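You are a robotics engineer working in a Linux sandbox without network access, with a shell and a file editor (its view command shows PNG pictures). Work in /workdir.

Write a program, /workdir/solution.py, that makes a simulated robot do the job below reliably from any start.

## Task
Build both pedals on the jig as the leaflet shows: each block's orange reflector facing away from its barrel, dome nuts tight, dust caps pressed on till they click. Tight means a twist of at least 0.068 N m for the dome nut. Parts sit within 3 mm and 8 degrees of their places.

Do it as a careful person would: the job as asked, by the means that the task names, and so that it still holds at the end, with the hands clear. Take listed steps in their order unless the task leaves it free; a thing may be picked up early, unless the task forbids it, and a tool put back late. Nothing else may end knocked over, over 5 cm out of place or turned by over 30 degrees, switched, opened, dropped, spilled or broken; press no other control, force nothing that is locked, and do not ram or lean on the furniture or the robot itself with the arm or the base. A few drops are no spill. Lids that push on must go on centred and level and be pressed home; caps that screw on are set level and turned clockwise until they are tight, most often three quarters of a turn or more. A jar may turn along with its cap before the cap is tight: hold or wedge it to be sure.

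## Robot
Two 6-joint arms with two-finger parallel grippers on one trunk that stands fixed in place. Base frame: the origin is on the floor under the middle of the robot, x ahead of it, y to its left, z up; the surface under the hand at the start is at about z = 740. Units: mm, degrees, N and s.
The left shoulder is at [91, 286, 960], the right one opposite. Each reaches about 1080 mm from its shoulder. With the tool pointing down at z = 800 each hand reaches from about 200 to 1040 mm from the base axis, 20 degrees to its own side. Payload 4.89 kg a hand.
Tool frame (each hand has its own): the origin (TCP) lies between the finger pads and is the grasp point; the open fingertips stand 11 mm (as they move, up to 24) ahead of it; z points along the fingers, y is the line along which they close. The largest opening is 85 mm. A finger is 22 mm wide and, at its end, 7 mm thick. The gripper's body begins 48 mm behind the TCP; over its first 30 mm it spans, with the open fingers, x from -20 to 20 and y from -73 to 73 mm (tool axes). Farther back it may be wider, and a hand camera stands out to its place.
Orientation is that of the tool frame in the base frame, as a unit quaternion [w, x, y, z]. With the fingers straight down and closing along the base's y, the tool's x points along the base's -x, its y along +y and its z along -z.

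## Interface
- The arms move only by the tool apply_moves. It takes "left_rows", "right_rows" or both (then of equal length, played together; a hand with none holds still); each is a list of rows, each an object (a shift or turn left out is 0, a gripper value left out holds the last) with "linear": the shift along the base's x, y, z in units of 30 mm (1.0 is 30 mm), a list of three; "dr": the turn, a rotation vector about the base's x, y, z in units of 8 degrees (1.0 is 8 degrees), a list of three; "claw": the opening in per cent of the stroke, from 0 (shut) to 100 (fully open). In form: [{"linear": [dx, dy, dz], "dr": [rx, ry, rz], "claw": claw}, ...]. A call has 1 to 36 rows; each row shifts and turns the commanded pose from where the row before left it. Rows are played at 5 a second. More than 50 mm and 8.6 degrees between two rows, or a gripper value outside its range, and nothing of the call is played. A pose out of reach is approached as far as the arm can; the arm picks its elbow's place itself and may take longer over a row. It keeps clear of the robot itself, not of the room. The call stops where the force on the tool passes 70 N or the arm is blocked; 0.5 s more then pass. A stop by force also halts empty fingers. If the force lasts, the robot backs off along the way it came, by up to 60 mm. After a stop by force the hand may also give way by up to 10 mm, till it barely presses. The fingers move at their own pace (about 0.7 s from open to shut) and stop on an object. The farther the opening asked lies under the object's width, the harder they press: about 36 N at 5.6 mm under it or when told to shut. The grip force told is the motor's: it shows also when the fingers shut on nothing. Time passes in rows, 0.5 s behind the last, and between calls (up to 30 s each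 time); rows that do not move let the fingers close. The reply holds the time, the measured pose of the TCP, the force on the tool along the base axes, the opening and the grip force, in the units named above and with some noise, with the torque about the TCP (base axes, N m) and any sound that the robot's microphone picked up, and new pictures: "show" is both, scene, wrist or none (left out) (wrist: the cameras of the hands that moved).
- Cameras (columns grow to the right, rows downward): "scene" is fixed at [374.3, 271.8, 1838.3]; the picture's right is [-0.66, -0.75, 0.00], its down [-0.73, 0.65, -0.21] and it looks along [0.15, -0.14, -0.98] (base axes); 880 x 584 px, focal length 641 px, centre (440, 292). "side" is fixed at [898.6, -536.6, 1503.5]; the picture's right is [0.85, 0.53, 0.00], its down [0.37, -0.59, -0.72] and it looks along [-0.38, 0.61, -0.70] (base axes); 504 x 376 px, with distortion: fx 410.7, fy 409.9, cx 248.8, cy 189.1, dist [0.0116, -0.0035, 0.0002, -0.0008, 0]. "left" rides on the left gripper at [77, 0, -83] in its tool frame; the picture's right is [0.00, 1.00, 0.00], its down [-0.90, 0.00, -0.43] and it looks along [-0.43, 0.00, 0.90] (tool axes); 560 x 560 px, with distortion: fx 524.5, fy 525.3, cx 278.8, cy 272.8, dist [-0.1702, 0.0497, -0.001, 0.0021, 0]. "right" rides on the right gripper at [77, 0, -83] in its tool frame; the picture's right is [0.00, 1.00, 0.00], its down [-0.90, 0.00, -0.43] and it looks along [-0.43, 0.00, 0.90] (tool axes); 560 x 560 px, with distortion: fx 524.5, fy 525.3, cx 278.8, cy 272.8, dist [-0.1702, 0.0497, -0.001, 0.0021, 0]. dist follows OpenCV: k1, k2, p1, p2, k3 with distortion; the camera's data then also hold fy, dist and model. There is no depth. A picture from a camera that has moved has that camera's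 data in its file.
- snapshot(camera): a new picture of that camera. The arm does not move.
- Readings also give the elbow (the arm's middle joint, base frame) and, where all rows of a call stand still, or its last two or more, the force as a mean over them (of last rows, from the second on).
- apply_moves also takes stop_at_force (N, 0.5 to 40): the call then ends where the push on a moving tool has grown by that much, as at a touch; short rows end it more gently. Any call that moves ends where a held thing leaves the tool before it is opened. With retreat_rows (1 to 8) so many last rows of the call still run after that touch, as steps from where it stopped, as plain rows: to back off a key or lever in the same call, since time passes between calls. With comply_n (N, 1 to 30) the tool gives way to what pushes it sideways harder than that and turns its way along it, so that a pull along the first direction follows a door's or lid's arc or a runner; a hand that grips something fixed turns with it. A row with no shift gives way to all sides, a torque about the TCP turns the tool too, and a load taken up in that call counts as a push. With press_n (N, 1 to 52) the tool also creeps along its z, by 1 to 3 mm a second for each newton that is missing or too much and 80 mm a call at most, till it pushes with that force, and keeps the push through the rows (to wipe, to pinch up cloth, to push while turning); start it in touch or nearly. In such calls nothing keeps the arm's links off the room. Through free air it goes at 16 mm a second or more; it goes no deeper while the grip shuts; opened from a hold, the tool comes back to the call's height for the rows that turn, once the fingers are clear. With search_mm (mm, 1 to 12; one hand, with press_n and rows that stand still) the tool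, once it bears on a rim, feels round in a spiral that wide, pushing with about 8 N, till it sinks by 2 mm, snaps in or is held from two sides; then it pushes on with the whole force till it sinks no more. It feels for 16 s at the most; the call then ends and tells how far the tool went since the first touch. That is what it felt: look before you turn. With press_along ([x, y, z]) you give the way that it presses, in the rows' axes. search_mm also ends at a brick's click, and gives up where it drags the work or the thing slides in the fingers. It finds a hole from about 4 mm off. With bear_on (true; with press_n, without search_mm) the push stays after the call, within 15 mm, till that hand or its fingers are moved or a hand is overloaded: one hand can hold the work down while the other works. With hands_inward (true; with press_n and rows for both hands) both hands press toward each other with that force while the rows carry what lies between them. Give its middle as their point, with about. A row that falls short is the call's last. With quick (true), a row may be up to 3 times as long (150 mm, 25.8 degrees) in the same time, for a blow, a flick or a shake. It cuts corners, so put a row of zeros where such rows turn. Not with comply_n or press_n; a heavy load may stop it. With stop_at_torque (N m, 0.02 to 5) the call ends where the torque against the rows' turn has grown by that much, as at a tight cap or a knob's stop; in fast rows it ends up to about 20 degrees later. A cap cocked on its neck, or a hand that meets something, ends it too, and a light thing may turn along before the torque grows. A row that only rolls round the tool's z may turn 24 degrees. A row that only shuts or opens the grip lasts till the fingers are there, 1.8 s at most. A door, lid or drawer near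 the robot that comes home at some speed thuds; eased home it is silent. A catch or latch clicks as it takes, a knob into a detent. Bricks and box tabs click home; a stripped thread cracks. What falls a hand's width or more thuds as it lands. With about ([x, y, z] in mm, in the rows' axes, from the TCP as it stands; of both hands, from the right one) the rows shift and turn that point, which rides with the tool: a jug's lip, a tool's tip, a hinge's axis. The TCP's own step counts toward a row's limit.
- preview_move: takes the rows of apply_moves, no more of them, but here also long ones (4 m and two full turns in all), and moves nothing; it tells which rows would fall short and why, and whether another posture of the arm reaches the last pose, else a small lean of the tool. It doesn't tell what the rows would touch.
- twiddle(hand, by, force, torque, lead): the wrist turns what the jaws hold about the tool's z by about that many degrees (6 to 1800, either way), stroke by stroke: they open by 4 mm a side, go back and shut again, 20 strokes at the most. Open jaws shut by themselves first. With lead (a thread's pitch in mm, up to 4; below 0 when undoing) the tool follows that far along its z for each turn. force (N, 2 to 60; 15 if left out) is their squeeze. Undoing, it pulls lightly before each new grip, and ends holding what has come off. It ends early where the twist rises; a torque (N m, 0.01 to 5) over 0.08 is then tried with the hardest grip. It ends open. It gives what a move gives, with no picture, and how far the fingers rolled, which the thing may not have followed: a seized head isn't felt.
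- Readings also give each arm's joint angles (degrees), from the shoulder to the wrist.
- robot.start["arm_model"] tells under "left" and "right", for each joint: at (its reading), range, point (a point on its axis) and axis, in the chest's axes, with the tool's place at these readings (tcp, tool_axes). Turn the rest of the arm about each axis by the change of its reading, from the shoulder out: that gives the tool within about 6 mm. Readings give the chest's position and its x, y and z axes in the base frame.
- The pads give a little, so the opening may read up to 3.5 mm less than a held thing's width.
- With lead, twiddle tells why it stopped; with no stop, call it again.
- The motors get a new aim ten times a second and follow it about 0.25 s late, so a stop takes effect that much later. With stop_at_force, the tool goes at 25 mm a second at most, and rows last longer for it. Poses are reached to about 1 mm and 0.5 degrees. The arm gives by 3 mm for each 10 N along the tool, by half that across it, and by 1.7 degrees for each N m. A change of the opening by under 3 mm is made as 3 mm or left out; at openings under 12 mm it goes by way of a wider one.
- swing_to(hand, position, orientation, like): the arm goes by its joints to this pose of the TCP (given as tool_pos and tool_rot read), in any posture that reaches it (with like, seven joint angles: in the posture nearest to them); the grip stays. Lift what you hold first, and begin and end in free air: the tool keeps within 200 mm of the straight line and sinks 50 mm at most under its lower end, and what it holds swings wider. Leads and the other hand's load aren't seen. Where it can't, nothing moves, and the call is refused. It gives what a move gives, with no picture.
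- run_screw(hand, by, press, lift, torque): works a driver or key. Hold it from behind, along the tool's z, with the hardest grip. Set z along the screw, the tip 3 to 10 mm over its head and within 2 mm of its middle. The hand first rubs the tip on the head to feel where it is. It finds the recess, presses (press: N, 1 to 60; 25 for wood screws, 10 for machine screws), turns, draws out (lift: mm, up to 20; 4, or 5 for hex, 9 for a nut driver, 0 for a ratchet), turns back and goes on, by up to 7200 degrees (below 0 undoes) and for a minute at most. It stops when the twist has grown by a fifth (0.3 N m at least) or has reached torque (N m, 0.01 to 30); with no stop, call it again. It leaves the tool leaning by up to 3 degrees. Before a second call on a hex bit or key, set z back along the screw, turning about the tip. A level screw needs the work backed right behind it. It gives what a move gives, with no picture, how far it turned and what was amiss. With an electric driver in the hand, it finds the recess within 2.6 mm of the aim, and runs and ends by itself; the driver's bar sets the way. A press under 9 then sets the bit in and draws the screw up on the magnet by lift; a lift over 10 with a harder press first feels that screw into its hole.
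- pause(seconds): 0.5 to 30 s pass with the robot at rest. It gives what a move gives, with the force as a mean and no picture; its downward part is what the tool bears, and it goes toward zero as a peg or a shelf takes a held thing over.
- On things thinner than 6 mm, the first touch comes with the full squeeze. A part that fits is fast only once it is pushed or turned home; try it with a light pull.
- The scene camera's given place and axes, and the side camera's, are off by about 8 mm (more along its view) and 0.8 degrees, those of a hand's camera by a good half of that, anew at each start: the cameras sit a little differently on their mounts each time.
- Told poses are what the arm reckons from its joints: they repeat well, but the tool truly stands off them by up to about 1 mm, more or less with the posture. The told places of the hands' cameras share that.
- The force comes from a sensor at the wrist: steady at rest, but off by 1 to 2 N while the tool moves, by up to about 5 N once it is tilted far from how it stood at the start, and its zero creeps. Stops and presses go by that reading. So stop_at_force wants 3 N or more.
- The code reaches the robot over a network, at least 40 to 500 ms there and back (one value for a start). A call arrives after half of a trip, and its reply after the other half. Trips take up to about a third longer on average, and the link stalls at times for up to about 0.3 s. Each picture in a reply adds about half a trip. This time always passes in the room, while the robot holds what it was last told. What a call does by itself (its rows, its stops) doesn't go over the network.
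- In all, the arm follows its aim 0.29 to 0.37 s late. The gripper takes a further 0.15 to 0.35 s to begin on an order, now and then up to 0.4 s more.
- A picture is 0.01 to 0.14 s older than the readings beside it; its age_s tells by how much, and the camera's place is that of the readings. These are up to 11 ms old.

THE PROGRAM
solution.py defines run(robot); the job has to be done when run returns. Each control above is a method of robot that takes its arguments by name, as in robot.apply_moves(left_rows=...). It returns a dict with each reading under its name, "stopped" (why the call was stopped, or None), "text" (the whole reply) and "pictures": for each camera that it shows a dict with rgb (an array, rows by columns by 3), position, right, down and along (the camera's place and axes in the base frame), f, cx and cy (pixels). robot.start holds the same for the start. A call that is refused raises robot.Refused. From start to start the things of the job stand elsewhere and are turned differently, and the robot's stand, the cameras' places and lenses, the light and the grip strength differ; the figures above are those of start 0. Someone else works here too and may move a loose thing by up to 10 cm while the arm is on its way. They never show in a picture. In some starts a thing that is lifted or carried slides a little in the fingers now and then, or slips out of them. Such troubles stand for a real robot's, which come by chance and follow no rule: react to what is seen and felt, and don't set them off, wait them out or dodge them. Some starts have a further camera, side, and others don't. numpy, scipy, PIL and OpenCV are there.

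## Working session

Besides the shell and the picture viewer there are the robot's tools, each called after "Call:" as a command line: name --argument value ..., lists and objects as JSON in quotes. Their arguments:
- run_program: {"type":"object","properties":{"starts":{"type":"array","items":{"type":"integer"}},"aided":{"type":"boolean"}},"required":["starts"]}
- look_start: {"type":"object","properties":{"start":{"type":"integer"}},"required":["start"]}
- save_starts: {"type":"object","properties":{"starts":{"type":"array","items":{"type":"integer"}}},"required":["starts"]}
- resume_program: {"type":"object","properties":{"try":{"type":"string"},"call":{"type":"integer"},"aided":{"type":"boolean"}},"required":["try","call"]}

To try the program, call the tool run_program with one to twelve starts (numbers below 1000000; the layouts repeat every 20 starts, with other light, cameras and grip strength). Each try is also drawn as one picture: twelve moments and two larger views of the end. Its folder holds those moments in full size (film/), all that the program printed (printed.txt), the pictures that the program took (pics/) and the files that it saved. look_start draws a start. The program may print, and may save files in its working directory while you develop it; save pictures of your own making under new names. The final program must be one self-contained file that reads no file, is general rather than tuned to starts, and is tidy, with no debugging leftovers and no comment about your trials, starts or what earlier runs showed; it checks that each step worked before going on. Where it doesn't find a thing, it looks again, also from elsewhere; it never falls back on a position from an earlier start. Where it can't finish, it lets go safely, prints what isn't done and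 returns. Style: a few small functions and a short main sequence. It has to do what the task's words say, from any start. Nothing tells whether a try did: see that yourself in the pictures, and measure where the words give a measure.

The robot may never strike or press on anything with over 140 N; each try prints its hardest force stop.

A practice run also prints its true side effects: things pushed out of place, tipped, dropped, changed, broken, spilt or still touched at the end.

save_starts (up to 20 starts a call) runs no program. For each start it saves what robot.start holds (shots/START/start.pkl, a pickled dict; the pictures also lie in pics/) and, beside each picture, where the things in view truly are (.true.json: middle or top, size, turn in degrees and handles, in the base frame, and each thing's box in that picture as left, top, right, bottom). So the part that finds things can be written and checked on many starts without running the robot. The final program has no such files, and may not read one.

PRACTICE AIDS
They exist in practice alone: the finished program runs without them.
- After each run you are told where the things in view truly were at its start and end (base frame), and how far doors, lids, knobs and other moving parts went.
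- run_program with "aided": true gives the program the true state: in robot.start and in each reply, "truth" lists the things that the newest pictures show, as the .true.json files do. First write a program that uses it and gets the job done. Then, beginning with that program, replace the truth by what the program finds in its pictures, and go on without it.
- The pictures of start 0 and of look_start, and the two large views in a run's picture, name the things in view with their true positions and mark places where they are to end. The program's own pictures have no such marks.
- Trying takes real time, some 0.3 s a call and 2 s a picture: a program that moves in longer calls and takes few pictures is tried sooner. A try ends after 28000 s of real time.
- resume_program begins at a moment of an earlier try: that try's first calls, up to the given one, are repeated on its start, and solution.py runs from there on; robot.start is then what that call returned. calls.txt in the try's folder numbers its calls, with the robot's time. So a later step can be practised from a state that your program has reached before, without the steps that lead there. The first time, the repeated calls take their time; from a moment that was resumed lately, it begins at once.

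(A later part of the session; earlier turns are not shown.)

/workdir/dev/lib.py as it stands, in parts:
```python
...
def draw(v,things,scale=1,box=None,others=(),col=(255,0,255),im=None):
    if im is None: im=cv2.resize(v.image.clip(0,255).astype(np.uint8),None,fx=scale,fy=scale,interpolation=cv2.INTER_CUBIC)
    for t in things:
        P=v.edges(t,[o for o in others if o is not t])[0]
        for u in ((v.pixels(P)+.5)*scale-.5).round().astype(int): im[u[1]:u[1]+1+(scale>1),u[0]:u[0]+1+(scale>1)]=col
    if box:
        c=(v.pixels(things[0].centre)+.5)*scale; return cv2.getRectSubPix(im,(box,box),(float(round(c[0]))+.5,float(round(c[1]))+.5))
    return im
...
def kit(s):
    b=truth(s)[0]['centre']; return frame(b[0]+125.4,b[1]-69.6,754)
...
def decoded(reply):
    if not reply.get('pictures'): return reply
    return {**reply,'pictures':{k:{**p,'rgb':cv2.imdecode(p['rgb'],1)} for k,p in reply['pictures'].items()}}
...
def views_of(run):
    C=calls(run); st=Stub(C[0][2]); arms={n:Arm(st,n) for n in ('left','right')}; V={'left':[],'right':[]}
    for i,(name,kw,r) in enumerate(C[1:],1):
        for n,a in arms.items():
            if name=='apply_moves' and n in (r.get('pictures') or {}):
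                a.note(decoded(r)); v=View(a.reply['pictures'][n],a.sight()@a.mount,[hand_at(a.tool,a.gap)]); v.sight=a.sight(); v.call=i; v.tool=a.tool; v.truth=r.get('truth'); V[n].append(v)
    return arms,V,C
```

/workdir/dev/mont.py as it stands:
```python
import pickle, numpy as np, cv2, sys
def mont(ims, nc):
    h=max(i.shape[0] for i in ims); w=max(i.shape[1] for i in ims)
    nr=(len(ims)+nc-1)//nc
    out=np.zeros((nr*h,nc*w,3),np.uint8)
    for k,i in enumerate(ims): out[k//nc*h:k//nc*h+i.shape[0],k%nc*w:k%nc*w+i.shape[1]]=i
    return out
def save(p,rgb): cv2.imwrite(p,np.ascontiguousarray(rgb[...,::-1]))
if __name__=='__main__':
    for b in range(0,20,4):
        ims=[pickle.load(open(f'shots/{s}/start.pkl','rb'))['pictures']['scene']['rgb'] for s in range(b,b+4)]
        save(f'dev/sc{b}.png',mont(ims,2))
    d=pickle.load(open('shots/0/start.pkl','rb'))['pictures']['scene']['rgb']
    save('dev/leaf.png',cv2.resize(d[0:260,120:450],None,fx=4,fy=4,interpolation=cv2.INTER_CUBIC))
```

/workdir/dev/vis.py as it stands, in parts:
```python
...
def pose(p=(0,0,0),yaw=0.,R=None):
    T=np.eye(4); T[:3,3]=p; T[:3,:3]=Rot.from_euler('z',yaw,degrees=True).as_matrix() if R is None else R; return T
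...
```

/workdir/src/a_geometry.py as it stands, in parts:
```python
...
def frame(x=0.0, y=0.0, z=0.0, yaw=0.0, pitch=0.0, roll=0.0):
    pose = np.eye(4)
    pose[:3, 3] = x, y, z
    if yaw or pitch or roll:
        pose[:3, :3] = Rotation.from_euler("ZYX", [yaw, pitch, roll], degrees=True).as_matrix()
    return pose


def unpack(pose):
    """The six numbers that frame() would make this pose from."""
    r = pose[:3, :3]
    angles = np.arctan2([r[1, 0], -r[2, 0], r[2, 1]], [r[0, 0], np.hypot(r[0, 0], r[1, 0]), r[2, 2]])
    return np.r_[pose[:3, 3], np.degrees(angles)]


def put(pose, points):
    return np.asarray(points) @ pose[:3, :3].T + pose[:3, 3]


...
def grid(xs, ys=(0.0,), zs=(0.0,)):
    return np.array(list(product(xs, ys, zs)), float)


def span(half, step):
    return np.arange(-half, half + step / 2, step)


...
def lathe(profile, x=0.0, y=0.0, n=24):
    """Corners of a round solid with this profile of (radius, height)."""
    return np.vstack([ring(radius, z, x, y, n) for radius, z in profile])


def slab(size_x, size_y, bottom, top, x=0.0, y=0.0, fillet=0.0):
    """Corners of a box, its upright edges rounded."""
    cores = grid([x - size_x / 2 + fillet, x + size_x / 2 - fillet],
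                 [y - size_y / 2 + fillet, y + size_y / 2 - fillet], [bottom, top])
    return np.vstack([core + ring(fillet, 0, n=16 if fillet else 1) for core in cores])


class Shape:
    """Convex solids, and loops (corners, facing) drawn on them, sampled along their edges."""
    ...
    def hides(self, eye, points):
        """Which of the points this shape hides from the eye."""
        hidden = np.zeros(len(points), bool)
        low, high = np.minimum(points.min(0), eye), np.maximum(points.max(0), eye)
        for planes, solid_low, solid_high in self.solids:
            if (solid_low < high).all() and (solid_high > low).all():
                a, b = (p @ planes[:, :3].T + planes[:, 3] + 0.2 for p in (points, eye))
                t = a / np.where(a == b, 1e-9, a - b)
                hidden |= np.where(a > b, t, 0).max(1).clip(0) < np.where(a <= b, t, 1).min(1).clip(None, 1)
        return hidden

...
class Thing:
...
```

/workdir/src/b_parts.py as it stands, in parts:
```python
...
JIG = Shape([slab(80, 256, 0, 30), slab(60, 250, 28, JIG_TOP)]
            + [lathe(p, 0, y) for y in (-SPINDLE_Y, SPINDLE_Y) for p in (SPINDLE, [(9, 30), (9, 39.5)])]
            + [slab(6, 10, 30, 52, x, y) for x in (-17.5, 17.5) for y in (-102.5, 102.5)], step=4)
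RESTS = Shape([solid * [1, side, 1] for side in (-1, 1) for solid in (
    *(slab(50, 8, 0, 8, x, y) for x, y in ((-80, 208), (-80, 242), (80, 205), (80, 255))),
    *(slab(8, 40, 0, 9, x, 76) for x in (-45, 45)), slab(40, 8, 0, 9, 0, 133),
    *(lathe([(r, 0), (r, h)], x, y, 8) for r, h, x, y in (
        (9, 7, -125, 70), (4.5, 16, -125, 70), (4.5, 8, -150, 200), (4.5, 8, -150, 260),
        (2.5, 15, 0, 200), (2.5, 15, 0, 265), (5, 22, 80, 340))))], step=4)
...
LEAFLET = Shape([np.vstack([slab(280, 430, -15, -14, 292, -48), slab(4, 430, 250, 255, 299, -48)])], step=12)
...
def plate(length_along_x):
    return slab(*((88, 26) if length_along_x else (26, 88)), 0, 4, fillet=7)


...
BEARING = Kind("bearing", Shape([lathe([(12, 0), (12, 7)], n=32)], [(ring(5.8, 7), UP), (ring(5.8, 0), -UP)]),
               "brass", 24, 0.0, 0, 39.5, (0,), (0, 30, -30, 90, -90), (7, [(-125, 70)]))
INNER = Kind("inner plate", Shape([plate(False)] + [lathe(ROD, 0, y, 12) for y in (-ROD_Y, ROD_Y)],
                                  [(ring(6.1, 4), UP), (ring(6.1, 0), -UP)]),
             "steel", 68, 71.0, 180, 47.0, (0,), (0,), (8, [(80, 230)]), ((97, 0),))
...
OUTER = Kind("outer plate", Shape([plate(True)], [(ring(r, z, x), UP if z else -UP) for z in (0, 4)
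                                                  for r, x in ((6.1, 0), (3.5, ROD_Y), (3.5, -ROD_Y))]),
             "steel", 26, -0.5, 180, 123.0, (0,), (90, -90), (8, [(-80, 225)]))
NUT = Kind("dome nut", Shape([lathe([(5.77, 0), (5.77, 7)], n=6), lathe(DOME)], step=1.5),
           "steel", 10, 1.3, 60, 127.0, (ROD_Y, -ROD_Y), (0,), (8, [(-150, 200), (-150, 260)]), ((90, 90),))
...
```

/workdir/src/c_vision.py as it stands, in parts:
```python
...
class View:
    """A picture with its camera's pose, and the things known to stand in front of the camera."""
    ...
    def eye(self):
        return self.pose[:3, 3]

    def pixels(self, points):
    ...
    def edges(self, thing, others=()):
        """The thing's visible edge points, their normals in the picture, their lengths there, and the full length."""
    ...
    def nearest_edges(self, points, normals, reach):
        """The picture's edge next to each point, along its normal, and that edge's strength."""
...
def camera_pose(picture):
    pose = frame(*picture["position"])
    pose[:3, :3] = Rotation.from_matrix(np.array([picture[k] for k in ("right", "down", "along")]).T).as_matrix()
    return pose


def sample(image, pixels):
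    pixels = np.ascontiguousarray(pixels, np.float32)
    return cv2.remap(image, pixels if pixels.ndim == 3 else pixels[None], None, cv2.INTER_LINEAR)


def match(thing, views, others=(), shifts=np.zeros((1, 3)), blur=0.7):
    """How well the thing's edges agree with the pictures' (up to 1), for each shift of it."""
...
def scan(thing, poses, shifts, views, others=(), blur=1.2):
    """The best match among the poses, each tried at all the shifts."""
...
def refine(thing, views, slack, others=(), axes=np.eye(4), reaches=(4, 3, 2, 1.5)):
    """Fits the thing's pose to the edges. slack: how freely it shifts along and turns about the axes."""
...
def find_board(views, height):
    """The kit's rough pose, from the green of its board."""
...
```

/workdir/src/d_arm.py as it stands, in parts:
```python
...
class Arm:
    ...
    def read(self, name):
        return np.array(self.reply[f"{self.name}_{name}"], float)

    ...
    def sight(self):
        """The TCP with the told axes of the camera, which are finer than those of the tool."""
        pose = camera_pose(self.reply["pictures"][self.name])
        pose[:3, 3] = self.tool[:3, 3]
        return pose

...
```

View /workdir/dev/a.png

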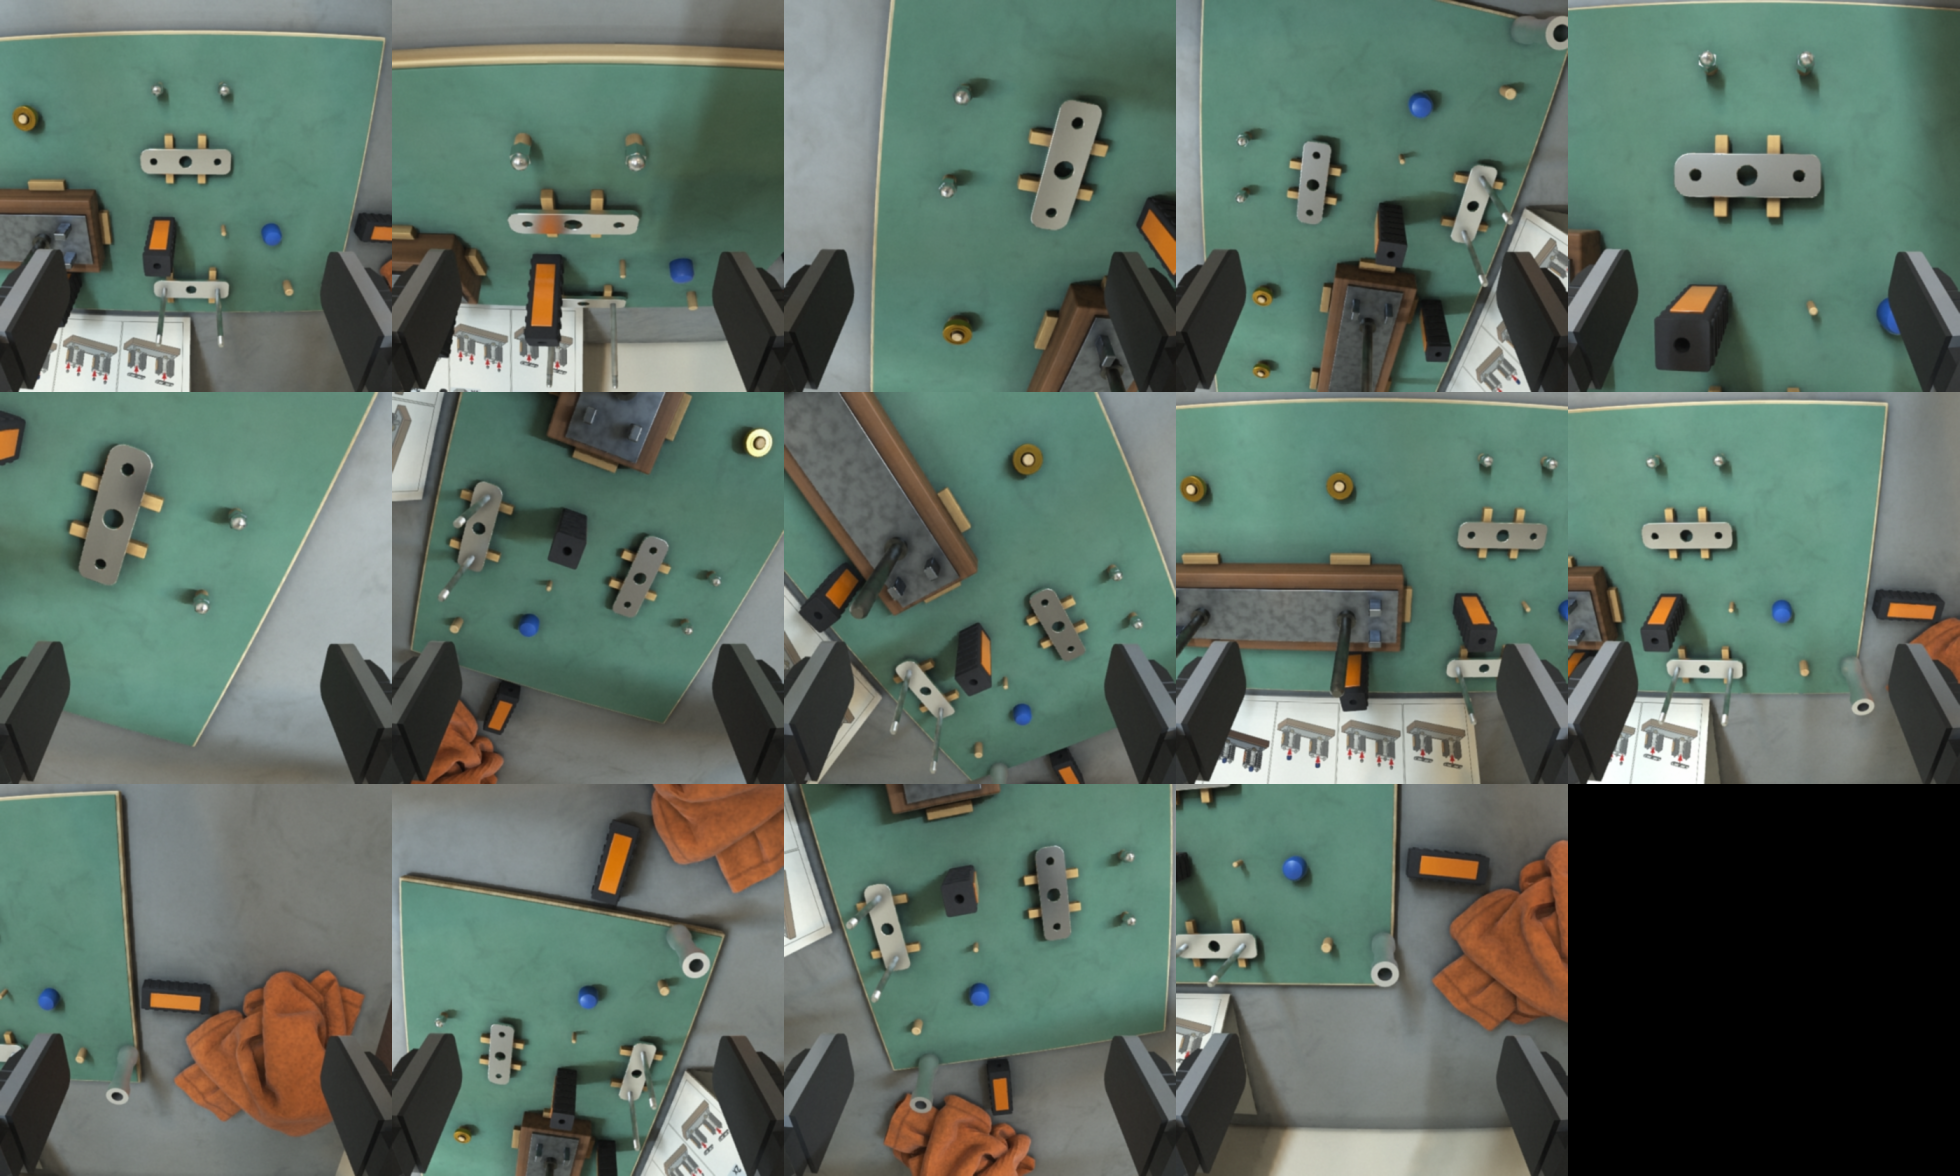

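```bash
cd /workdir/dev && cat > t2.py <<'EOF'
from lib import *
def calib(arm,views,plate,verbose=False):
    fits=[]
    for v in views:
        g=fits[-1] if fits else plate
        t,sc=scan(plate if not fits else fits[0],[ (plate if not fits else fits[0]).pose@frame(yaw=a) for a in (-3,0,3)],grid(span(30 if not fits else 16,2),span(30 if not fits else 16,2)),[v],blur=2.0)
        t=refine(t,[v],[10,10,10,3,3,5],reaches=(6,4,3,2,1.5,1.5)); fits.append(t)
        if verbose: print(round(sc,2),match(t,[v]).round(2),unpack(t.pose))
    corners=plate.shape.corners[::8]
    seen=[v.pixels(put(t.pose,corners)) for v,t in zip(views,fits)]
    def misses(s):
        out=[]
        for v,px in zip(views,seen):
            v.pose=v.sight@arm.mount@frame(*s[:6])
            out.append((v.pixels(put(plate.pose@frame(*s[6:]),corners))-px).ravel())
        return np.concatenate(out)
    r=least_squares(misses,np.zeros(10),loss='soft_l1',f_scale=0.5); m=misses(r.x)
    arm.mount=arm.mount@frame(*r.x[:6])
    return r.x,plate.pose@frame(*r.x[6:]),m.reshape(len(views),-1).std(1)
if __name__=='__main__':
  for run in sys.argv[1:]:
    arms,V,C=views_of(run); s=int(run.split('start')[1]); K=kit(s)
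    B=find_board([View(decoded(C[0][2])['pictures'][n]) for n in ('scene','left','right')],754)
    for n,a in arms.items():
        t=time.time(); plate=Thing(OUTER.shape,B@frame(-80,a.side*225,8,90),OUTER)
        nv=7 if len(V[n])==14 else 6
        x,P,res=calib(a,V[n][:nv],plate)
        print(run,n,x[:6],'plate err',unpack(inv(K)@P)[:4]-[-80,a.side*225,8,90],res,round(time.time()-t,1))
        for v in V[n]: v.pose=v.sight@a.mount
        for kind,xyz,yaw in ((BEARING,(-125,70,7),0),(INNER,(80,230,8),0),(NUT,(-150,200,8),0),(NUT,(-150,260,8),0),(OUTER,(-80,225,8),90)):
            T=Thing(kind.shape,K@frame(xyz[0],a.side*xyz[1],xyz[2],yaw),kind); o=[]
            for v in V[n]:
                e=v.edges(T)
                if e[2].sum()>.9*e[3]:
                    f=refine(T,[v],[3,3,0,0,0,0]); o.append('%4.1f %4.1f %.2f|'%(*(f.pose-T.pose)[:2,3],match(f,[v])[0]))
            print('   ',kind.name[:6],' '.join(o))
EOF
python t2.py 008_start1 008_start6 008_start12 008_start17
```

```text
008_start1 left [ 1.46  2.83  3.97 -0.28 -0.65 -0.13] plate err [-0.57 -0.03 -0.17  0.11] [0.27 0.39 0.67 0.35 0.29 0.47 0.21] 0.4
    bearin -0.6 -0.0 0.88| -0.5  0.2 0.77| -0.7 -0.3 0.71| -0.4 -0.2 0.91| -0.4 -0.5 0.93| -0.5 -0.1 0.94| -0.6 -0.6 0.66|
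    inner  -0.9  0.1 0.80| -1.3 -0.0 0.81| -0.9  0.1 0.81| -0.8 -0.2 0.79| -0.7 -0.4 0.74| -0.9  0.2 0.79| -0.6  0.3 0.80| -0.7  0.2 0.82|
    dome n -1.2  0.3 0.51| -0.7  0.0 0.57| -0.4 -0.1 0.46| -0.8  0.0 0.26| -0.6 -0.2 0.35| -0.1 -0.2 0.39| -0.1 -0.7 0.30| -0.1 -0.4 0.30| -1.0 -1.2 0.45| -0.8  0.9 0.47|  0.7 -0.3 0.24|
    dome n -1.2 -0.6 0.62| -0.9 -0.3 0.44|  0.0  0.7 0.44| -0.5  0.2 0.09| -0.3 -0.2 0.41| -0.2 -0.4 0.44| -0.1 -0.4 0.28| -0.3 -0.5 0.34|  0.8  0.8 0.20| -0.4 -0.2 0.28| -0.2 -0.2 0.31|
    outer  -0.7 -0.0 0.94| -0.9 -0.1 0.88| -0.8  0.0 0.94| -0.8 -0.2 0.94| -0.5  0.1 0.96| -0.5 -0.2 0.86| -0.6 -0.3 0.87| -0.7 -0.5 0.78| -0.7 -0.3 0.87| -0.4  0.0 0.94| -0.7 -0.1 0.90| -0.7  0.0 0.89|
008_start1 right [-4.53 -0.05  3.41 -0.18 -0.03 -0.06] plate err [-1.97 -0.3  -1.31 -0.07] [0.28 0.48 0.21 0.46 0.46 0.31 0.36] 0.4
    bearin -1.6 -1.2 0.85| -1.2 -1.5 0.76| -1.8 -0.6 0.94| -1.9 -0.2 0.91| -1.9 -0.7 0.90| -0.7 -0.1 0.58|
    inner  -3.7 -0.6 0.74|  1.7 -0.8 0.47| -2.9  0.6 0.69| -3.3 -0.9 0.72| -1.9 -1.6 0.78| -2.2  0.1 0.81|
    dome n  0.3 -0.6 0.38|  1.1 -0.1 0.10| -0.9 -0.9 0.35| -0.1 -0.4 0.16| -0.8  0.3 0.11| -0.7  0.4 0.28| -1.4  0.7 0.16| -1.8  0.6 0.35| -1.6  0.8 0.35| -0.5  1.5 0.33| -0.9  0.5 0.17|
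    dome n -0.8  0.6 0.39|  1.1 -0.1 0.13| -0.8  0.1 0.24|  0.3  0.2 0.19| -1.4 -0.4 0.41| -1.0  0.5 0.30| -1.6  0.4 0.33| -1.9  0.7 0.34| -1.7  0.4 0.41|  0.4 -0.4 0.40| -0.7 -0.6 0.19| -1.1 -0.1 0.34|
    outer  -2.4 -0.4 0.94|  1.4  0.1 0.37| -1.8 -0.8 0.89| -2.4 -0.8 0.86| -1.7 -0.3 0.96| -1.5 -0.0 0.95| -2.2  0.4 0.91| -2.8  0.8 0.91| -2.5  0.2 0.92| -2.1 -0.5 0.90| -1.7 -0.4 0.77| -1.9  0.1 0.94|
008_start6 left [ 1.94  0.89  1.41 -0.59 -0.51 -0.53] plate err [-0.65  0.49 -0.44  0.23] [0.26 0.28 0.49 0.25 0.12 0.23 0.25] 0.5
    bearin -0.3  0.7 0.88|  0.0  0.6 0.77| -0.0  0.2 0.76|  0.4  0.4 0.91| -0.1  0.1 0.93| -0.7  0.0 0.93| -0.1 -0.2 0.69|
    inner  -1.1  1.1 0.78| -1.6  0.9 0.59| -1.1  1.5 0.83| -0.7  1.1 0.81| -0.6  1.3 0.74| -0.8  0.9 0.78| -0.7  1.5 0.81| -0.4  1.2 0.82|
    dome n -1.5  1.0 0.47| -0.9  0.3 0.52| -0.4  0.5 0.47| -0.5  0.2 0.30| -0.3 -0.0 0.33|  0.3 -0.7 0.42|  0.3 -0.2 0.25| -0.1 -0.3 0.34| -1.3 -0.7 0.52| -1.2  1.3 0.45|  1.1  0.1 0.35|
    dome n -1.2 -0.4 0.52| -1.2  0.1 0.47| -0.6  0.2 0.58| -0.3  0.2 0.22|  0.2  0.0 0.37| -0.5  0.1 0.44| -0.0 -0.2 0.25| -0.7 -0.3 0.34| -0.3  0.2 0.39|  0.5  1.0 0.28| -0.9 -0.1 0.29| -0.1  0.2 0.36|
    outer  -1.0  0.6 0.90| -1.4  0.4 0.86| -0.9  0.8 0.90| -0.8  0.5 0.92| -0.6  0.4 0.95| -0.6  0.3 0.86| -0.5  0.3 0.87| -0.8  0.3 0.78| -1.4 -0.1 0.87| -0.7  0.3 0.94| -0.8  0.3 0.88| -0.3  0.5 0.86|
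008_start6 right [ 2.47  2.66 -0.34  0.21 -0.26  0.02] plate err [-0.82  0.12 -0.58 -0.12] [0.16 0.36 0.26 0.36 0.32 0.39 0.23] 0.4
    bearin -0.8 -0.2 0.90| -0.5 -0.4 0.79| -0.7  0.1 0.96| -0.8  0.4 0.93| -1.0  0.4 0.92| -0.6  0.4 0.61|
    inner  -1.1 -0.2 0.79| -2.2 -0.5 0.85| -1.5  0.7 0.74| -1.3 -0.2 0.77| -0.4  0.2 0.79| -1.2  0.2 0.81| -0.5 -0.1 0.81|
    dome n -1.1  0.7 0.60| -1.1 -0.3 0.53| -0.7  0.2 0.38| -1.0 -0.0 0.43|  0.5  0.4 0.27| -0.3  0.5 0.35| -0.9  0.9 0.23| -0.9  1.2 0.36| -1.0  0.9 0.43| -1.5 -1.0 0.51| -0.4  0.8 0.26|
    dome n -1.5  0.9 0.52| -1.5  0.3 0.51| -0.8  0.1 0.47| -1.3 -0.7 0.54| -0.7 -0.0 0.61| -0.4  0.5 0.38| -0.7  0.9 0.34| -1.0 -0.2 0.64| -0.0 -0.5 0.29| -0.7  0.6 0.39|
    outer  -1.0  0.2 0.94| -1.6  0.1 0.89| -0.9 -0.1 0.89| -1.1 -0.1 0.89| -0.7 -0.0 0.96| -0.6  0.4 0.95| -0.9  0.5 0.91| -1.4  0.7 0.93| -1.2  0.9 0.93| -1.0  0.1 0.91| -0.6  0.6 0.81| -1.1  0.5 0.94|
008_start12 left [-0.29 -4.87  6.57 -0.56  0.14  0.19] plate err [-0.35  0.01 -0.    0.15] [0.27 0.47 0.67 0.21 0.28 0.32 0.25] 0.5
    bearin  0.1 -0.2 0.86|  0.2  0.3 0.72|  0.3 -0.4 0.73|  0.5 -0.5 0.90| -0.0 -1.0 0.91| -0.7 -0.5 0.91|  0.4 -0.6 0.64|
    inner  -0.9  0.5 0.74| -1.2  0.3 0.78| -0.3  0.3 0.81| -0.3  0.5 0.82| -0.9  0.0 0.75| -0.4  0.3 0.75| -0.2  0.6 0.79|  0.1  0.2 0.78|
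    dome n -0.8  0.4 0.44| -0.1 -0.1 0.55| -0.2  0.4 0.40| -0.3 -0.4 0.25|  0.4  0.0 0.19| -0.2 -0.2 0.50|  0.3 -0.7 0.42| -1.1 -1.6 0.51| -1.3 -1.4 0.53| -0.6  0.5 0.40|  0.3 -1.3 0.42|
    dome n -1.2 -0.7 0.55| -0.7 -0.3 0.51| -0.6  0.4 0.49| -0.1 -0.3 0.03| -0.7 -0.7 0.53| -0.5 -0.6 0.53|  0.1 -0.3 0.44|  0.1 -0.6 0.21| -0.9 -0.3 0.55| -0.8 -0.3 0.29| -0.2 -1.0 0.50|
    outer  -0.4 -0.1 0.93| -0.4 -0.0 0.86| -0.3  0.1 0.95| -0.2 -0.0 0.93| -0.4  0.0 0.95| -0.4  0.1 0.88| -0.4  0.0 0.91| -1.1 -0.8 0.86| -1.4 -0.7 0.91|  0.2 -0.2 0.94| -0.2 -0.1 0.89| -0.2 -0.6 0.88|
008_start12 right [-1.85 -1.15  7.13  0.23  0.15 -0.32] plate err [-0.73 -0.13  0.33 -0.11] [0.28 0.44 0.3  0.36 0.37 0.29] 0.5
    bearin -0.5 -0.2 0.86| -0.5 -0.2 0.66| -0.4 -0.9 0.74| -0.5 -0.2 0.95| -0.6 -0.1 0.92| -0.9 -0.1 0.90|  0.1  0.3 0.61|
    inner  -0.9 -0.6 0.73| -0.8 -0.8 0.76| -0.7 -0.6 0.69| -0.3 -0.3 0.75|  0.1  0.2 0.62| -0.2 -0.5 0.79|
    dome n -0.7 -0.7 0.52| -0.4 -0.2 0.41| -0.9  0.3 0.38| -1.2  0.1 0.45| -0.8  0.3 0.30| -0.8  0.7 0.30| -0.7  0.3 0.32| -1.7  1.1 0.41| -1.1 -1.1 0.46| -0.0  0.4 0.10|
    dome n -1.3  1.0 0.50| -0.7 -0.2 0.44|  0.2 -0.1 0.24| -1.2 -1.4 0.51| -0.8 -0.0 0.23| -0.6 -0.2 0.24| -1.1  0.2 0.36| -1.1  0.2 0.41| -0.7 -1.0 0.46| -0.3  0.6 0.26| -0.5  0.3 0.19|
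    outer  -0.5 -0.0 0.93| -0.2 -0.2 0.87| -0.7  0.2 0.89| -0.6 -0.1 0.89| -0.9 -0.2 0.92| -1.1 -0.4 0.85| -1.3 -0.2 0.89| -0.9  0.2 0.90| -0.3  0.3 0.91| -0.5  0.7 0.80| -0.8  0.0 0.92|
008_start17 left [-1.97 -6.17  4.36  0.23 -0.1  -0.19] plate err [-0.35 -0.04 -0.09 -0.01] [0.25 0.28 0.73 0.2  0.26 0.45 0.23] 0.4
    bearin -0.5 -0.3 0.88| -0.5  0.3 0.75| -0.4 -0.3 0.88| -0.3 -0.7 0.92| -0.7 -0.3 0.93|
    inner  -0.2 -0.1 0.78| -0.2 -0.3 0.57| -0.2 -0.4 0.83| -0.2 -0.0 0.78| -0.1 -0.4 0.72| -0.4 -0.3 0.78| -0.6 -0.5 0.81|  0.1 -0.1 0.82|
    dome n -1.0  0.6 0.54| -0.8 -0.0 0.51| -0.3  0.2 0.46| -0.4  0.4 0.27|  0.0 -0.0 0.37|  0.0 -0.2 0.34|  0.1 -0.5 0.24| -0.4 -1.1 0.30| -0.7 -1.1 0.48| -1.1  0.9 0.43|  0.3 -0.5 0.34|
    dome n -0.9  0.1 0.58| -0.7 -0.1 0.45|  0.4  1.1 0.46| -0.2  0.3 0.16| -0.2 -0.3 0.36| -0.2 -0.3 0.42|  0.4 -0.2 0.19| -0.2 -0.5 0.43|  0.6  1.0 0.28| -0.8  0.1 0.27|  0.4 -0.3 0.28|
    outer  -0.2 -0.1 0.92| -0.5 -0.1 0.86| -0.2  0.2 0.93| -0.5  0.0 0.93| -0.3 -0.1 0.95| -0.4 -0.1 0.86| -0.3 -0.2 0.88| -0.6 -0.4 0.78| -0.5 -0.4 0.88| -0.2 -0.1 0.93| -0.9 -0.2 0.91| -0.3 -0.3 0.89|
008_start17 right [ 5.41  2.91 -8.39  0.19 -0.01  0.09] plate err [-0.11 -0.06  0.04 -0.18] [0.15 0.43 0.18 0.36 0.28 0.47 0.3 ] 0.4
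    bearin 
    inner  
    dome n 
    dome n 
    outer  
```

```bash
cd /workdir && python - <<'EOF'
import re
p='src/a_geometry.py'; s=open(p).read()
s=s.replace("""            if (solid_low < high).all() and (solid_high > low).all():
                a, b""","""            if (solid_low < high).all() and (solid_high > low).all() and (planes[:, :3] @ eye > -planes[:, 3]).any():
                a, b""")
open(p,'w').write(s)
p='dev/lib.py'; s=open(p).read()
s=s.replace("v.call=i;","v.call=i; v.told=camera_pose(a.reply['pictures'][n]);")
open(p,'w').write(s)
EOF
cd dev && cat > t3.py <<'EOF'
from t2 import *
for run in sys.argv[1:]:
    arms,V,C=views_of(run); s=int(run.split('start')[1]); K=kit(s)
    for n,a in arms.items():
        plate=Thing(OUTER.shape,K@frame(-80,a.side*225,8,90),OUTER); nv=7 if len(V[n])==14 else 6
        m0=a.mount.copy(); x,P,res=calib(a,V[n][:nv],plate); W=V[n]
        for v in W: v.pose=v.sight@a.mount
        T=[Thing(kind.shape,K@frame(xyz[0],a.side*xyz[1],xyz[2],yaw),kind) for kind,xyz,yaw in ((OUTER,(-80,225,8),90),(BEARING,(-125,70,7),0),(INNER,(80,230,8),0))]
        pairs=[]
        for i,v in enumerate(W):
            for j,t in enumerate(T):
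                e=v.edges(t)
                if e[2].sum()<.8*e[3]: continue
                f=refine(scan(t,[t.pose],grid(span(4,1),span(4,1)),[v])[0],[v],[3,3,3,1,1,1])
                if match(f,[v])[0]<.7: continue
                pts,nr,ln,_=v.edges(f); fo,st=v.nearest_edges(pts,nr,1.5)
                pairs.append((i,j,put(inv(f.pose),pts),nr,fo,np.sqrt(st*ln/8)))
        f0=W[0].focal.copy(); c0=W[0].middle.copy()
        for mode in ('sight','told','sight+f','told+f'):
            def mis(z):
                for v in W:
                    v.pose=(v.sight@a.mount if mode.startswith('sight') else v.told@inv(m0)@a.mount)@frame(*z[:6])
                    v.focal=f0*(1+z[18]/100*('+f' in mode)); v.middle=c0+z[19:21]*('+f' in mode)
                return np.concatenate([((W[i].pixels(put(frame(*z[6+4*j:9+4*j])@T[j].pose@frame(yaw=z[9+4*j]),p))-fo)*nr).sum(1)*w for i,j,p,nr,fo,w in pairs]+[z*.01])
            r=least_squares(mis,np.zeros(21),loss='soft_l1',f_scale=.4)
            print(run,n,mode.ljust(8),round(r.cost),r.x[:6],r.x[6:9],r.x[10:13],r.x[14:17],r.x[18:])
        mis(np.zeros(21))
EOF
python t3.py 008_start1 008_start6 008_start12 008_start17
```

```text
008_start1 left sight    260 [ 0.1   0.09  0.01  0.02 -0.01  0.03] [-0.62 -0.06 -0.28] [-0.55 -0.23 -0.44] [-0.66 -0.01 -0.46] [0. 0. 0.]
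008_start1 left told     259 [-1.71 -0.09 -1.34  0.05  0.08 -0.04] [-0.86 -1.23  0.95] [-0.76 -1.36  0.79] [-0.71 -1.2   0.96] [0. 0. 0.]
008_start1 left sight+f  260 [ 0.11  0.05  0.31  0.02 -0.04  0.17] [-0.63 -0.06 -0.29] [-0.57 -0.25 -0.44] [-0.66 -0.01 -0.49] [-0.09 -0.23 -1.33]
008_start1 left told+f   257 [-1.7  -0.13 -1.39  0.05  0.03  0.25] [-0.85 -1.23  0.97] [-0.8  -1.38  0.83] [-0.71 -1.2   0.92] [ 0.02 -0.44 -2.71]
008_start1 right sight    247 [ 0.04 -0.04  0.37 -0.16  0.01  0.  ] [-1.98 -0.34 -1.46] [-2.1  -0.81 -2.19] [-1.85 -0.21 -2.26] [0. 0. 0.]
008_start1 right told     247 [ 0.56 -0.9   0.01 -0.17 -0.    0.04] [-2.76 -0.05 -2.02] [-2.86 -0.47 -2.91] [-2.55  0.14 -2.86] [0. 0. 0.]
008_start1 right sight+f  245 [-0.01 -0.06  0.01 -0.16 -0.27  0.32] [-1.98 -0.33 -1.45] [-2.09 -0.77 -2.33] [-1.93 -0.19 -2.34] [ 0.13 -2.68 -2.96]
008_start1 right told+f   245 [ 0.52 -0.88 -1.   -0.17 -0.21  0.14] [-2.77 -0.04 -2.  ] [-2.84 -0.47 -3.08] [-2.61  0.16 -2.99] [ 0.33 -2.01 -0.89]
008_start6 left sight    198 [-0.21  0.04  0.18  0.14  0.05  0.02] [-0.7   0.49 -0.54] [-0.39  0.46 -0.93] [-0.72  0.94 -0.43] [0. 0. 0.]
008_start6 left told     216 [-0.76 -0.11 -0.76  0.15  0.07  0.05] [-1.52  0.11  0.3 ] [-1.25  0.11 -0.  ] [-1.41  0.56  0.18] [0. 0. 0.]
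008_start6 left sight+f  195 [-0.19 -0.06  0.95  0.14 -0.    0.42] [-0.72  0.49 -0.56] [-0.46  0.39 -0.91] [-0.73  0.94 -0.43] [-0.23 -0.49 -3.81]
008_start6 left told+f   213 [-0.75 -0.22  0.61  0.15  0.14  0.31] [-1.57  0.1   0.24] [-1.32  0.01 -0.08] [-1.39  0.54  0.21] [-0.42  0.66 -2.51]
008_start6 right sight    206 [-0.05  0.02  0.18 -0.14  0.03  0.02] [-0.84  0.19 -0.66] [-0.85  0.22 -0.93] [-0.73  0.19 -0.82] [0. 0. 0.]
008_start6 right told     209 [ 0.69 -0.73  1.16 -0.14  0.03  0.01] [-1.16  0.84 -1.47] [-1.2   0.79 -1.72] [-1.11  0.96 -1.65] [0. 0. 0.]
008_start6 right sight+f  204 [-0.1  -0.01  0.93 -0.14 -0.14  0.36] [-0.84  0.19 -0.67] [-0.86  0.3  -0.95] [-0.72  0.22 -0.85] [-0.24 -1.64 -3.12]
008_start6 right told+f   206 [ 0.61 -0.75  1.54 -0.13 -0.24  0.35] [-1.16  0.83 -1.47] [-1.2   0.87 -1.79] [-1.09  1.   -1.71] [-0.14 -2.59 -3.13]
008_start12 left sight    347 [-0.32 -0.18 -0.01  0.27  0.05 -0.06] [-0.36 -0.14  0.08] [-0.4  -0.21 -0.4 ] [-0.34 -0.27  0.04] [0. 0. 0.]
008_start12 left told     354 [ 0.5   0.61 -0.49  0.28  0.09 -0.04] [0.04 0.74 0.76] [-0.01  0.59  0.14] [0.14 0.62 0.7 ] [0. 0. 0.]
008_start12 left sight+f  345 [-0.37 -0.18  0.95  0.28 -0.1  -0.08] [-0.4  -0.16  0.03] [-0.43 -0.19 -0.41] [-0.32 -0.27  0.04] [-0.3  -1.51  0.26]
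008_start12 left told+f   350 [ 0.45  0.65  0.59  0.28 -0.09 -0.21] [-0.01  0.72  0.69] [-0.03  0.63  0.13] [0.15 0.62 0.71] [-0.33 -1.79  1.69]
008_start12 right sight    210 [ 0.15 -0.28  0.42 -0.17 -0.01 -0.02] [-0.76 -0.11  0.01] [-0.8  -0.28 -0.74] [-0.53 -0.12 -0.43] [0. 0. 0.]
008_start12 right told     211 [-0.18 -0.43  1.6  -0.12 -0.01 -0.1 ] [-0.33 -0.49 -0.94] [-0.25 -0.65 -1.66] [-0.23 -0.63 -1.14] [0. 0. 0.]
008_start12 right sight+f  209 [ 0.09 -0.26  0.13 -0.17 -0.23  0.05] [-0.76 -0.1   0.03] [-0.78 -0.25 -0.82] [-0.56 -0.09 -0.44] [ 0.08 -2.09 -0.64]
008_start12 right told+f   209 [-0.27 -0.42  1.22 -0.12 -0.34  0.09] [-0.33 -0.47 -0.92] [-0.21 -0.6  -1.81] [-0.26 -0.59 -1.19] [ 0.11 -3.21 -1.8 ]
008_start17 left sight    284 [-0.41 -0.03  0.23  0.01  0.09 -0.01] [-0.35 -0.12 -0.18] [-0.45 -0.31 -0.6 ] [-0.35 -0.23  0.09] [0. 0. 0.]
008_start17 left told     284 [-0.42  1.57 -0.52  0.    0.08 -0.  ] [ 0.78 -0.18  1.19] [ 0.67 -0.41  1.09] [ 0.78 -0.22  1.47] [0. 0. 0.]
008_start17 left sight+f  283 [-0.44 -0.02 -0.06  0.02 -0.06  0.1 ] [-0.33 -0.12 -0.16] [-0.47 -0.27 -0.52] [-0.35 -0.22  0.08] [ 0.09 -1.4  -1.  ]
008_start17 left told+f   283 [-0.45  1.57 -0.6   0.01 -0.08  0.18] [ 0.79 -0.19  1.2 ] [ 0.62 -0.38  1.16] [ 0.77 -0.21  1.45] [ 0.03 -1.57 -1.69]
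008_start17 right sight    252 [ 0.03 -0.21  0.25 -0.17  0.01 -0.03] [-0.16 -0.08 -0.1 ] [-0.04 -0.13 -0.81] [-0.09 -0.09 -0.06] [0. 0. 0.]
008_start17 right told     251 [-0.4  -0.69  0.74 -0.17 -0.01 -0.03] [-0.36 -0.63 -0.84] [-0.3  -0.69 -1.32] [-0.3  -0.67 -0.73] [0. 0. 0.]
008_start17 right sight+f  249 [-0.01 -0.22 -0.21 -0.17 -0.21  0.22] [-0.17 -0.07 -0.08] [-0.04 -0.06 -0.91] [-0.08 -0.06 -0.15] [ 0.13 -2.09 -2.3 ]
008_start17 right told+f   250 [-0.42 -0.7   0.24 -0.17 -0.14  0.19] [-0.36 -0.62 -0.82] [-0.31 -0.64 -1.4 ] [-0.29 -0.65 -0.82] [ 0.15 -1.23 -2.04]
```

```bash
cd /workdir/dev && cat > t4.py <<'EOF'
from t2 import *
run='008_start17'; arms,V,C=views_of(run); K=kit(17); ims=[]
n='left'; a=arms[n]
plate=Thing(OUTER.shape,K@frame(-80,a.side*225,8,90),OUTER); x,P,res=calib(a,V[n][:7],plate)
for v in V[n]: v.pose=frame(.35,.12,.18)@v.sight@a.mount
T=[Thing(JIG,K),Thing(RESTS,K),Thing(LEAFLET,K)]
for i in (7,8):
    ims.append(draw(V[n][i],T,2,others=T)[:1000,:980])
save('a.png',mont(ims,2))
EOF
python t4.py
```

```text
(no output)
```

View /workdir/dev/a.png

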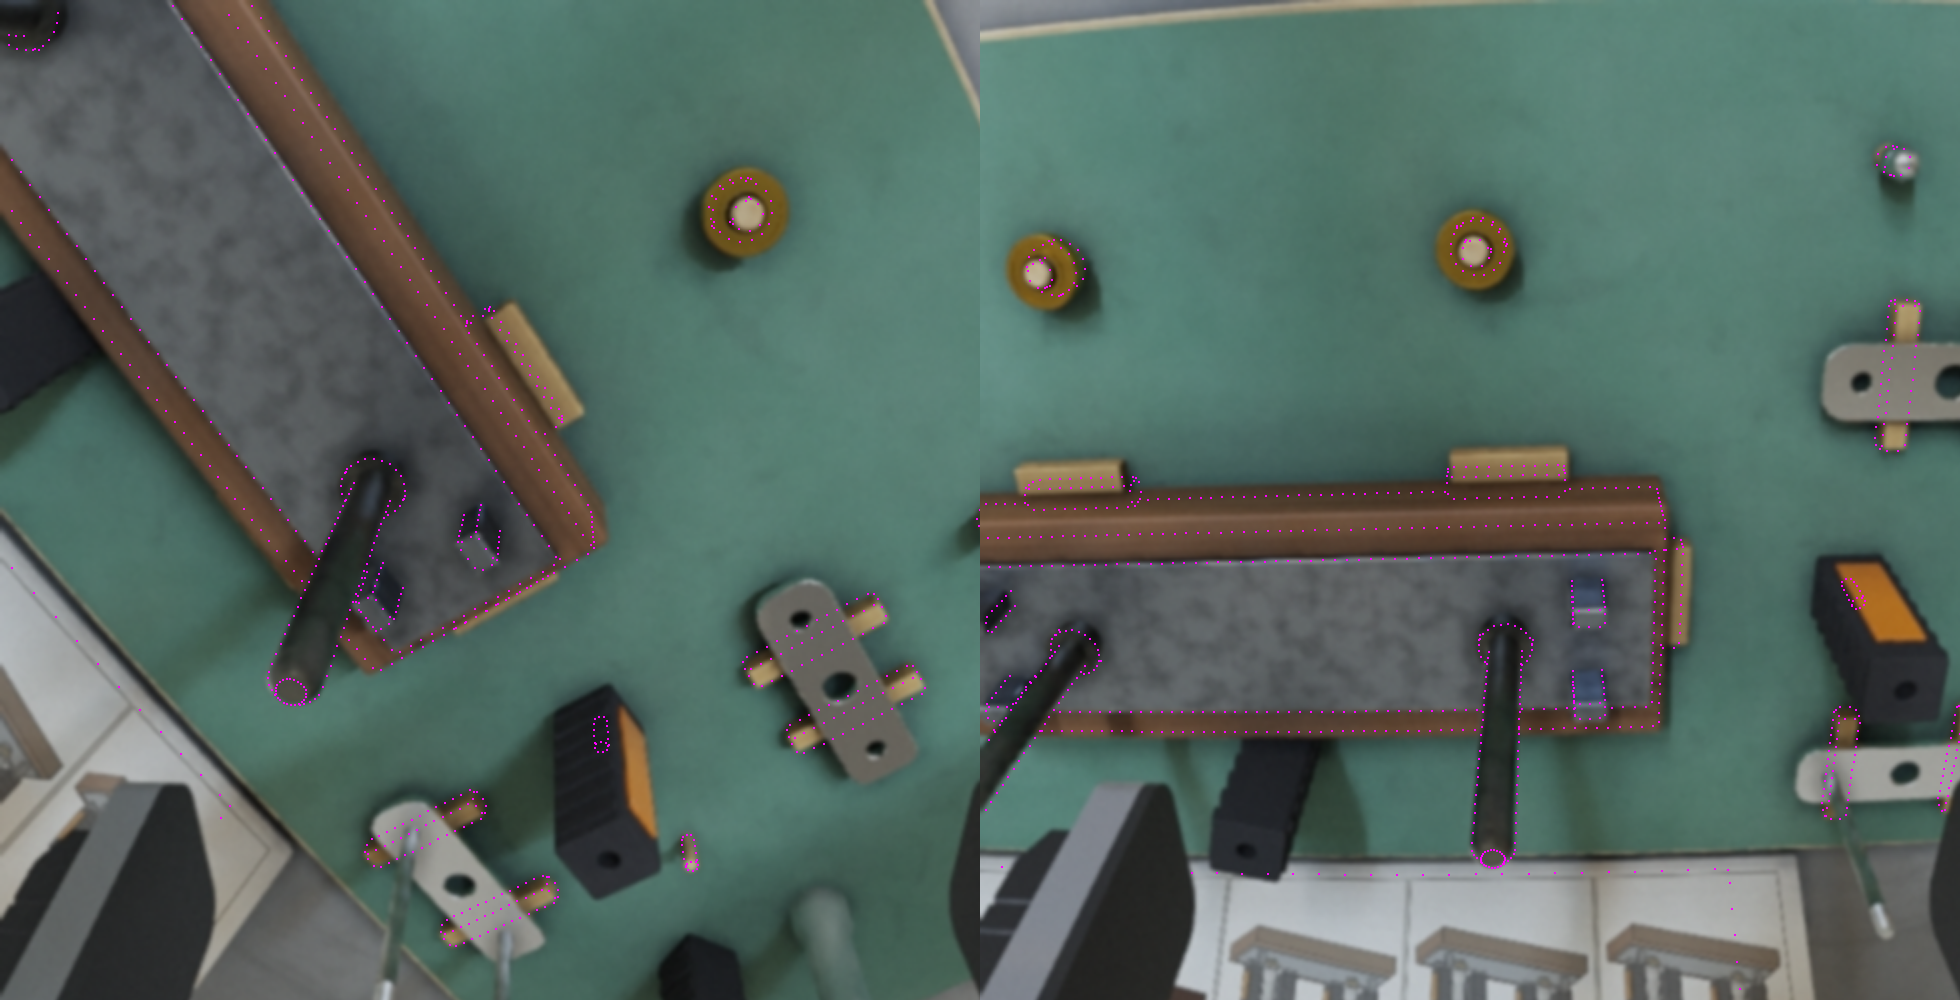

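```bash
cd /workdir/dev && cat > t5.py <<'EOF'
from t2 import *
from scipy.optimize import minimize
def prepared(run,sides=('left','right')):
    arms,V,C=views_of(run); s=int(run.split('start')[1]); K=kit(s); out=[]
    for n in sides:
        a=arms[n]; plate=Thing(OUTER.shape,K@frame(-80,a.side*225,8,90),OUTER); nv=7 if len(V[n])==14 else 6
        x,P,res=calib(a,V[n][:nv],plate); off=plate.pose[:3,3]-P[:3,3]
        for v in V[n]: v.pose=frame(*off)@v.sight@a.mount
        out+=V[n]
    return K,out,C
if __name__=='__main__':
    K,W,C=prepared('008_start17'); J=[Thing(JIG,K)]
    def opt(make,x0,others=(),st=1.5):
        f=lambda p:-match(Thing(make(p),K),W,others)[0]
        r=minimize(f,x0,method='Nelder-Mead',options=dict(initial_simplex=np.vstack([x0,x0+st*np.eye(len(x0))]),xatol=.05,fatol=.001,maxfev=250)); print(r.x,round(-r.fun,2))
    opt(lambda p:Shape([slab(p[0],p[1],0,p[2],p[3],p[4])]),np.array([8,40,9,-50,80.]),J)
    opt(lambda p:Shape([slab(p[0],p[1],0,p[2],p[3],p[4])]),np.array([8,40,9,-50,-80.]),J)
    opt(lambda p:Shape([slab(p[0],p[1],0,p[2],p[3],p[4])]),np.array([40,8,9,0,135.]),J)
    opt(lambda p:Shape([slab(p[0],p[1],0,p[2],0,0)]),np.array([90,260,29.]))
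    opt(lambda p:Shape([slab(p[0],p[1],p[2]-2,p[2],0,0)]),np.array([60,250,32.]))
    opt(lambda p:Shape([lathe([(p[0],40),(p[0],p[1]-p[2]),(p[3],p[1])],0,y) for y in (-75,75)]),np.array([5.5,141,4,3.]),st=.6)
    opt(lambda p:Shape([slab(p[0],p[1],32,p[2],x*p[3],y*p[4]) for x in (-1,1) for y in (-1,1)]),np.array([6,10,52,17.5,102.5]),st=.6)
    for run in ('008_start1','008_start6','008_start12','008_start17'):
        K,W,C=prepared(run); ims=[]
        # rectified mosaics on the leaflet plane
        for v in (W[8],W[9],W[-6],W[-5]):
            ys=np.arange(330,-330,-1.); us=np.arange(120,-30,-1.)
            P=np.array([[(150+u*np.sin(np.radians(29)),y,-14+u*np.cos(np.radians(29))) for y in ys] for u in us])
            im=sample(v.image,v.pixels(put(K,P))).astype(np.uint8)
            for y in range(-300,301,50): im[::2,330-y]=(255,0,0)
            im[120,::3]=(255,0,255); ims.append(im)
        save(f'l{run}.png',mont(ims,1))
    save('a.png',mont([cv2.imread(f'l{r}.png')[...,::-1] for r in ('008_start1','008_start6','008_start12','008_start17')],2))
EOF
python t5.py; rm l008*
```

```text
[  9.48  38.87   7.75 -51.5   77.48] 0.75
[  9.85  39.08   7.83 -51.16 -78.22] 0.81
[ 39.     5.88   7.82  -0.28 137.5 ] 0.72
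[ 89.09 258.65  27.  ] 0.63
[ 60.56 249.67  31.89] 0.69
[  5.47 140.88   4.3    2.61] 0.55
[  7.33  10.76  52.6   17.68 102.84] 0.42
```

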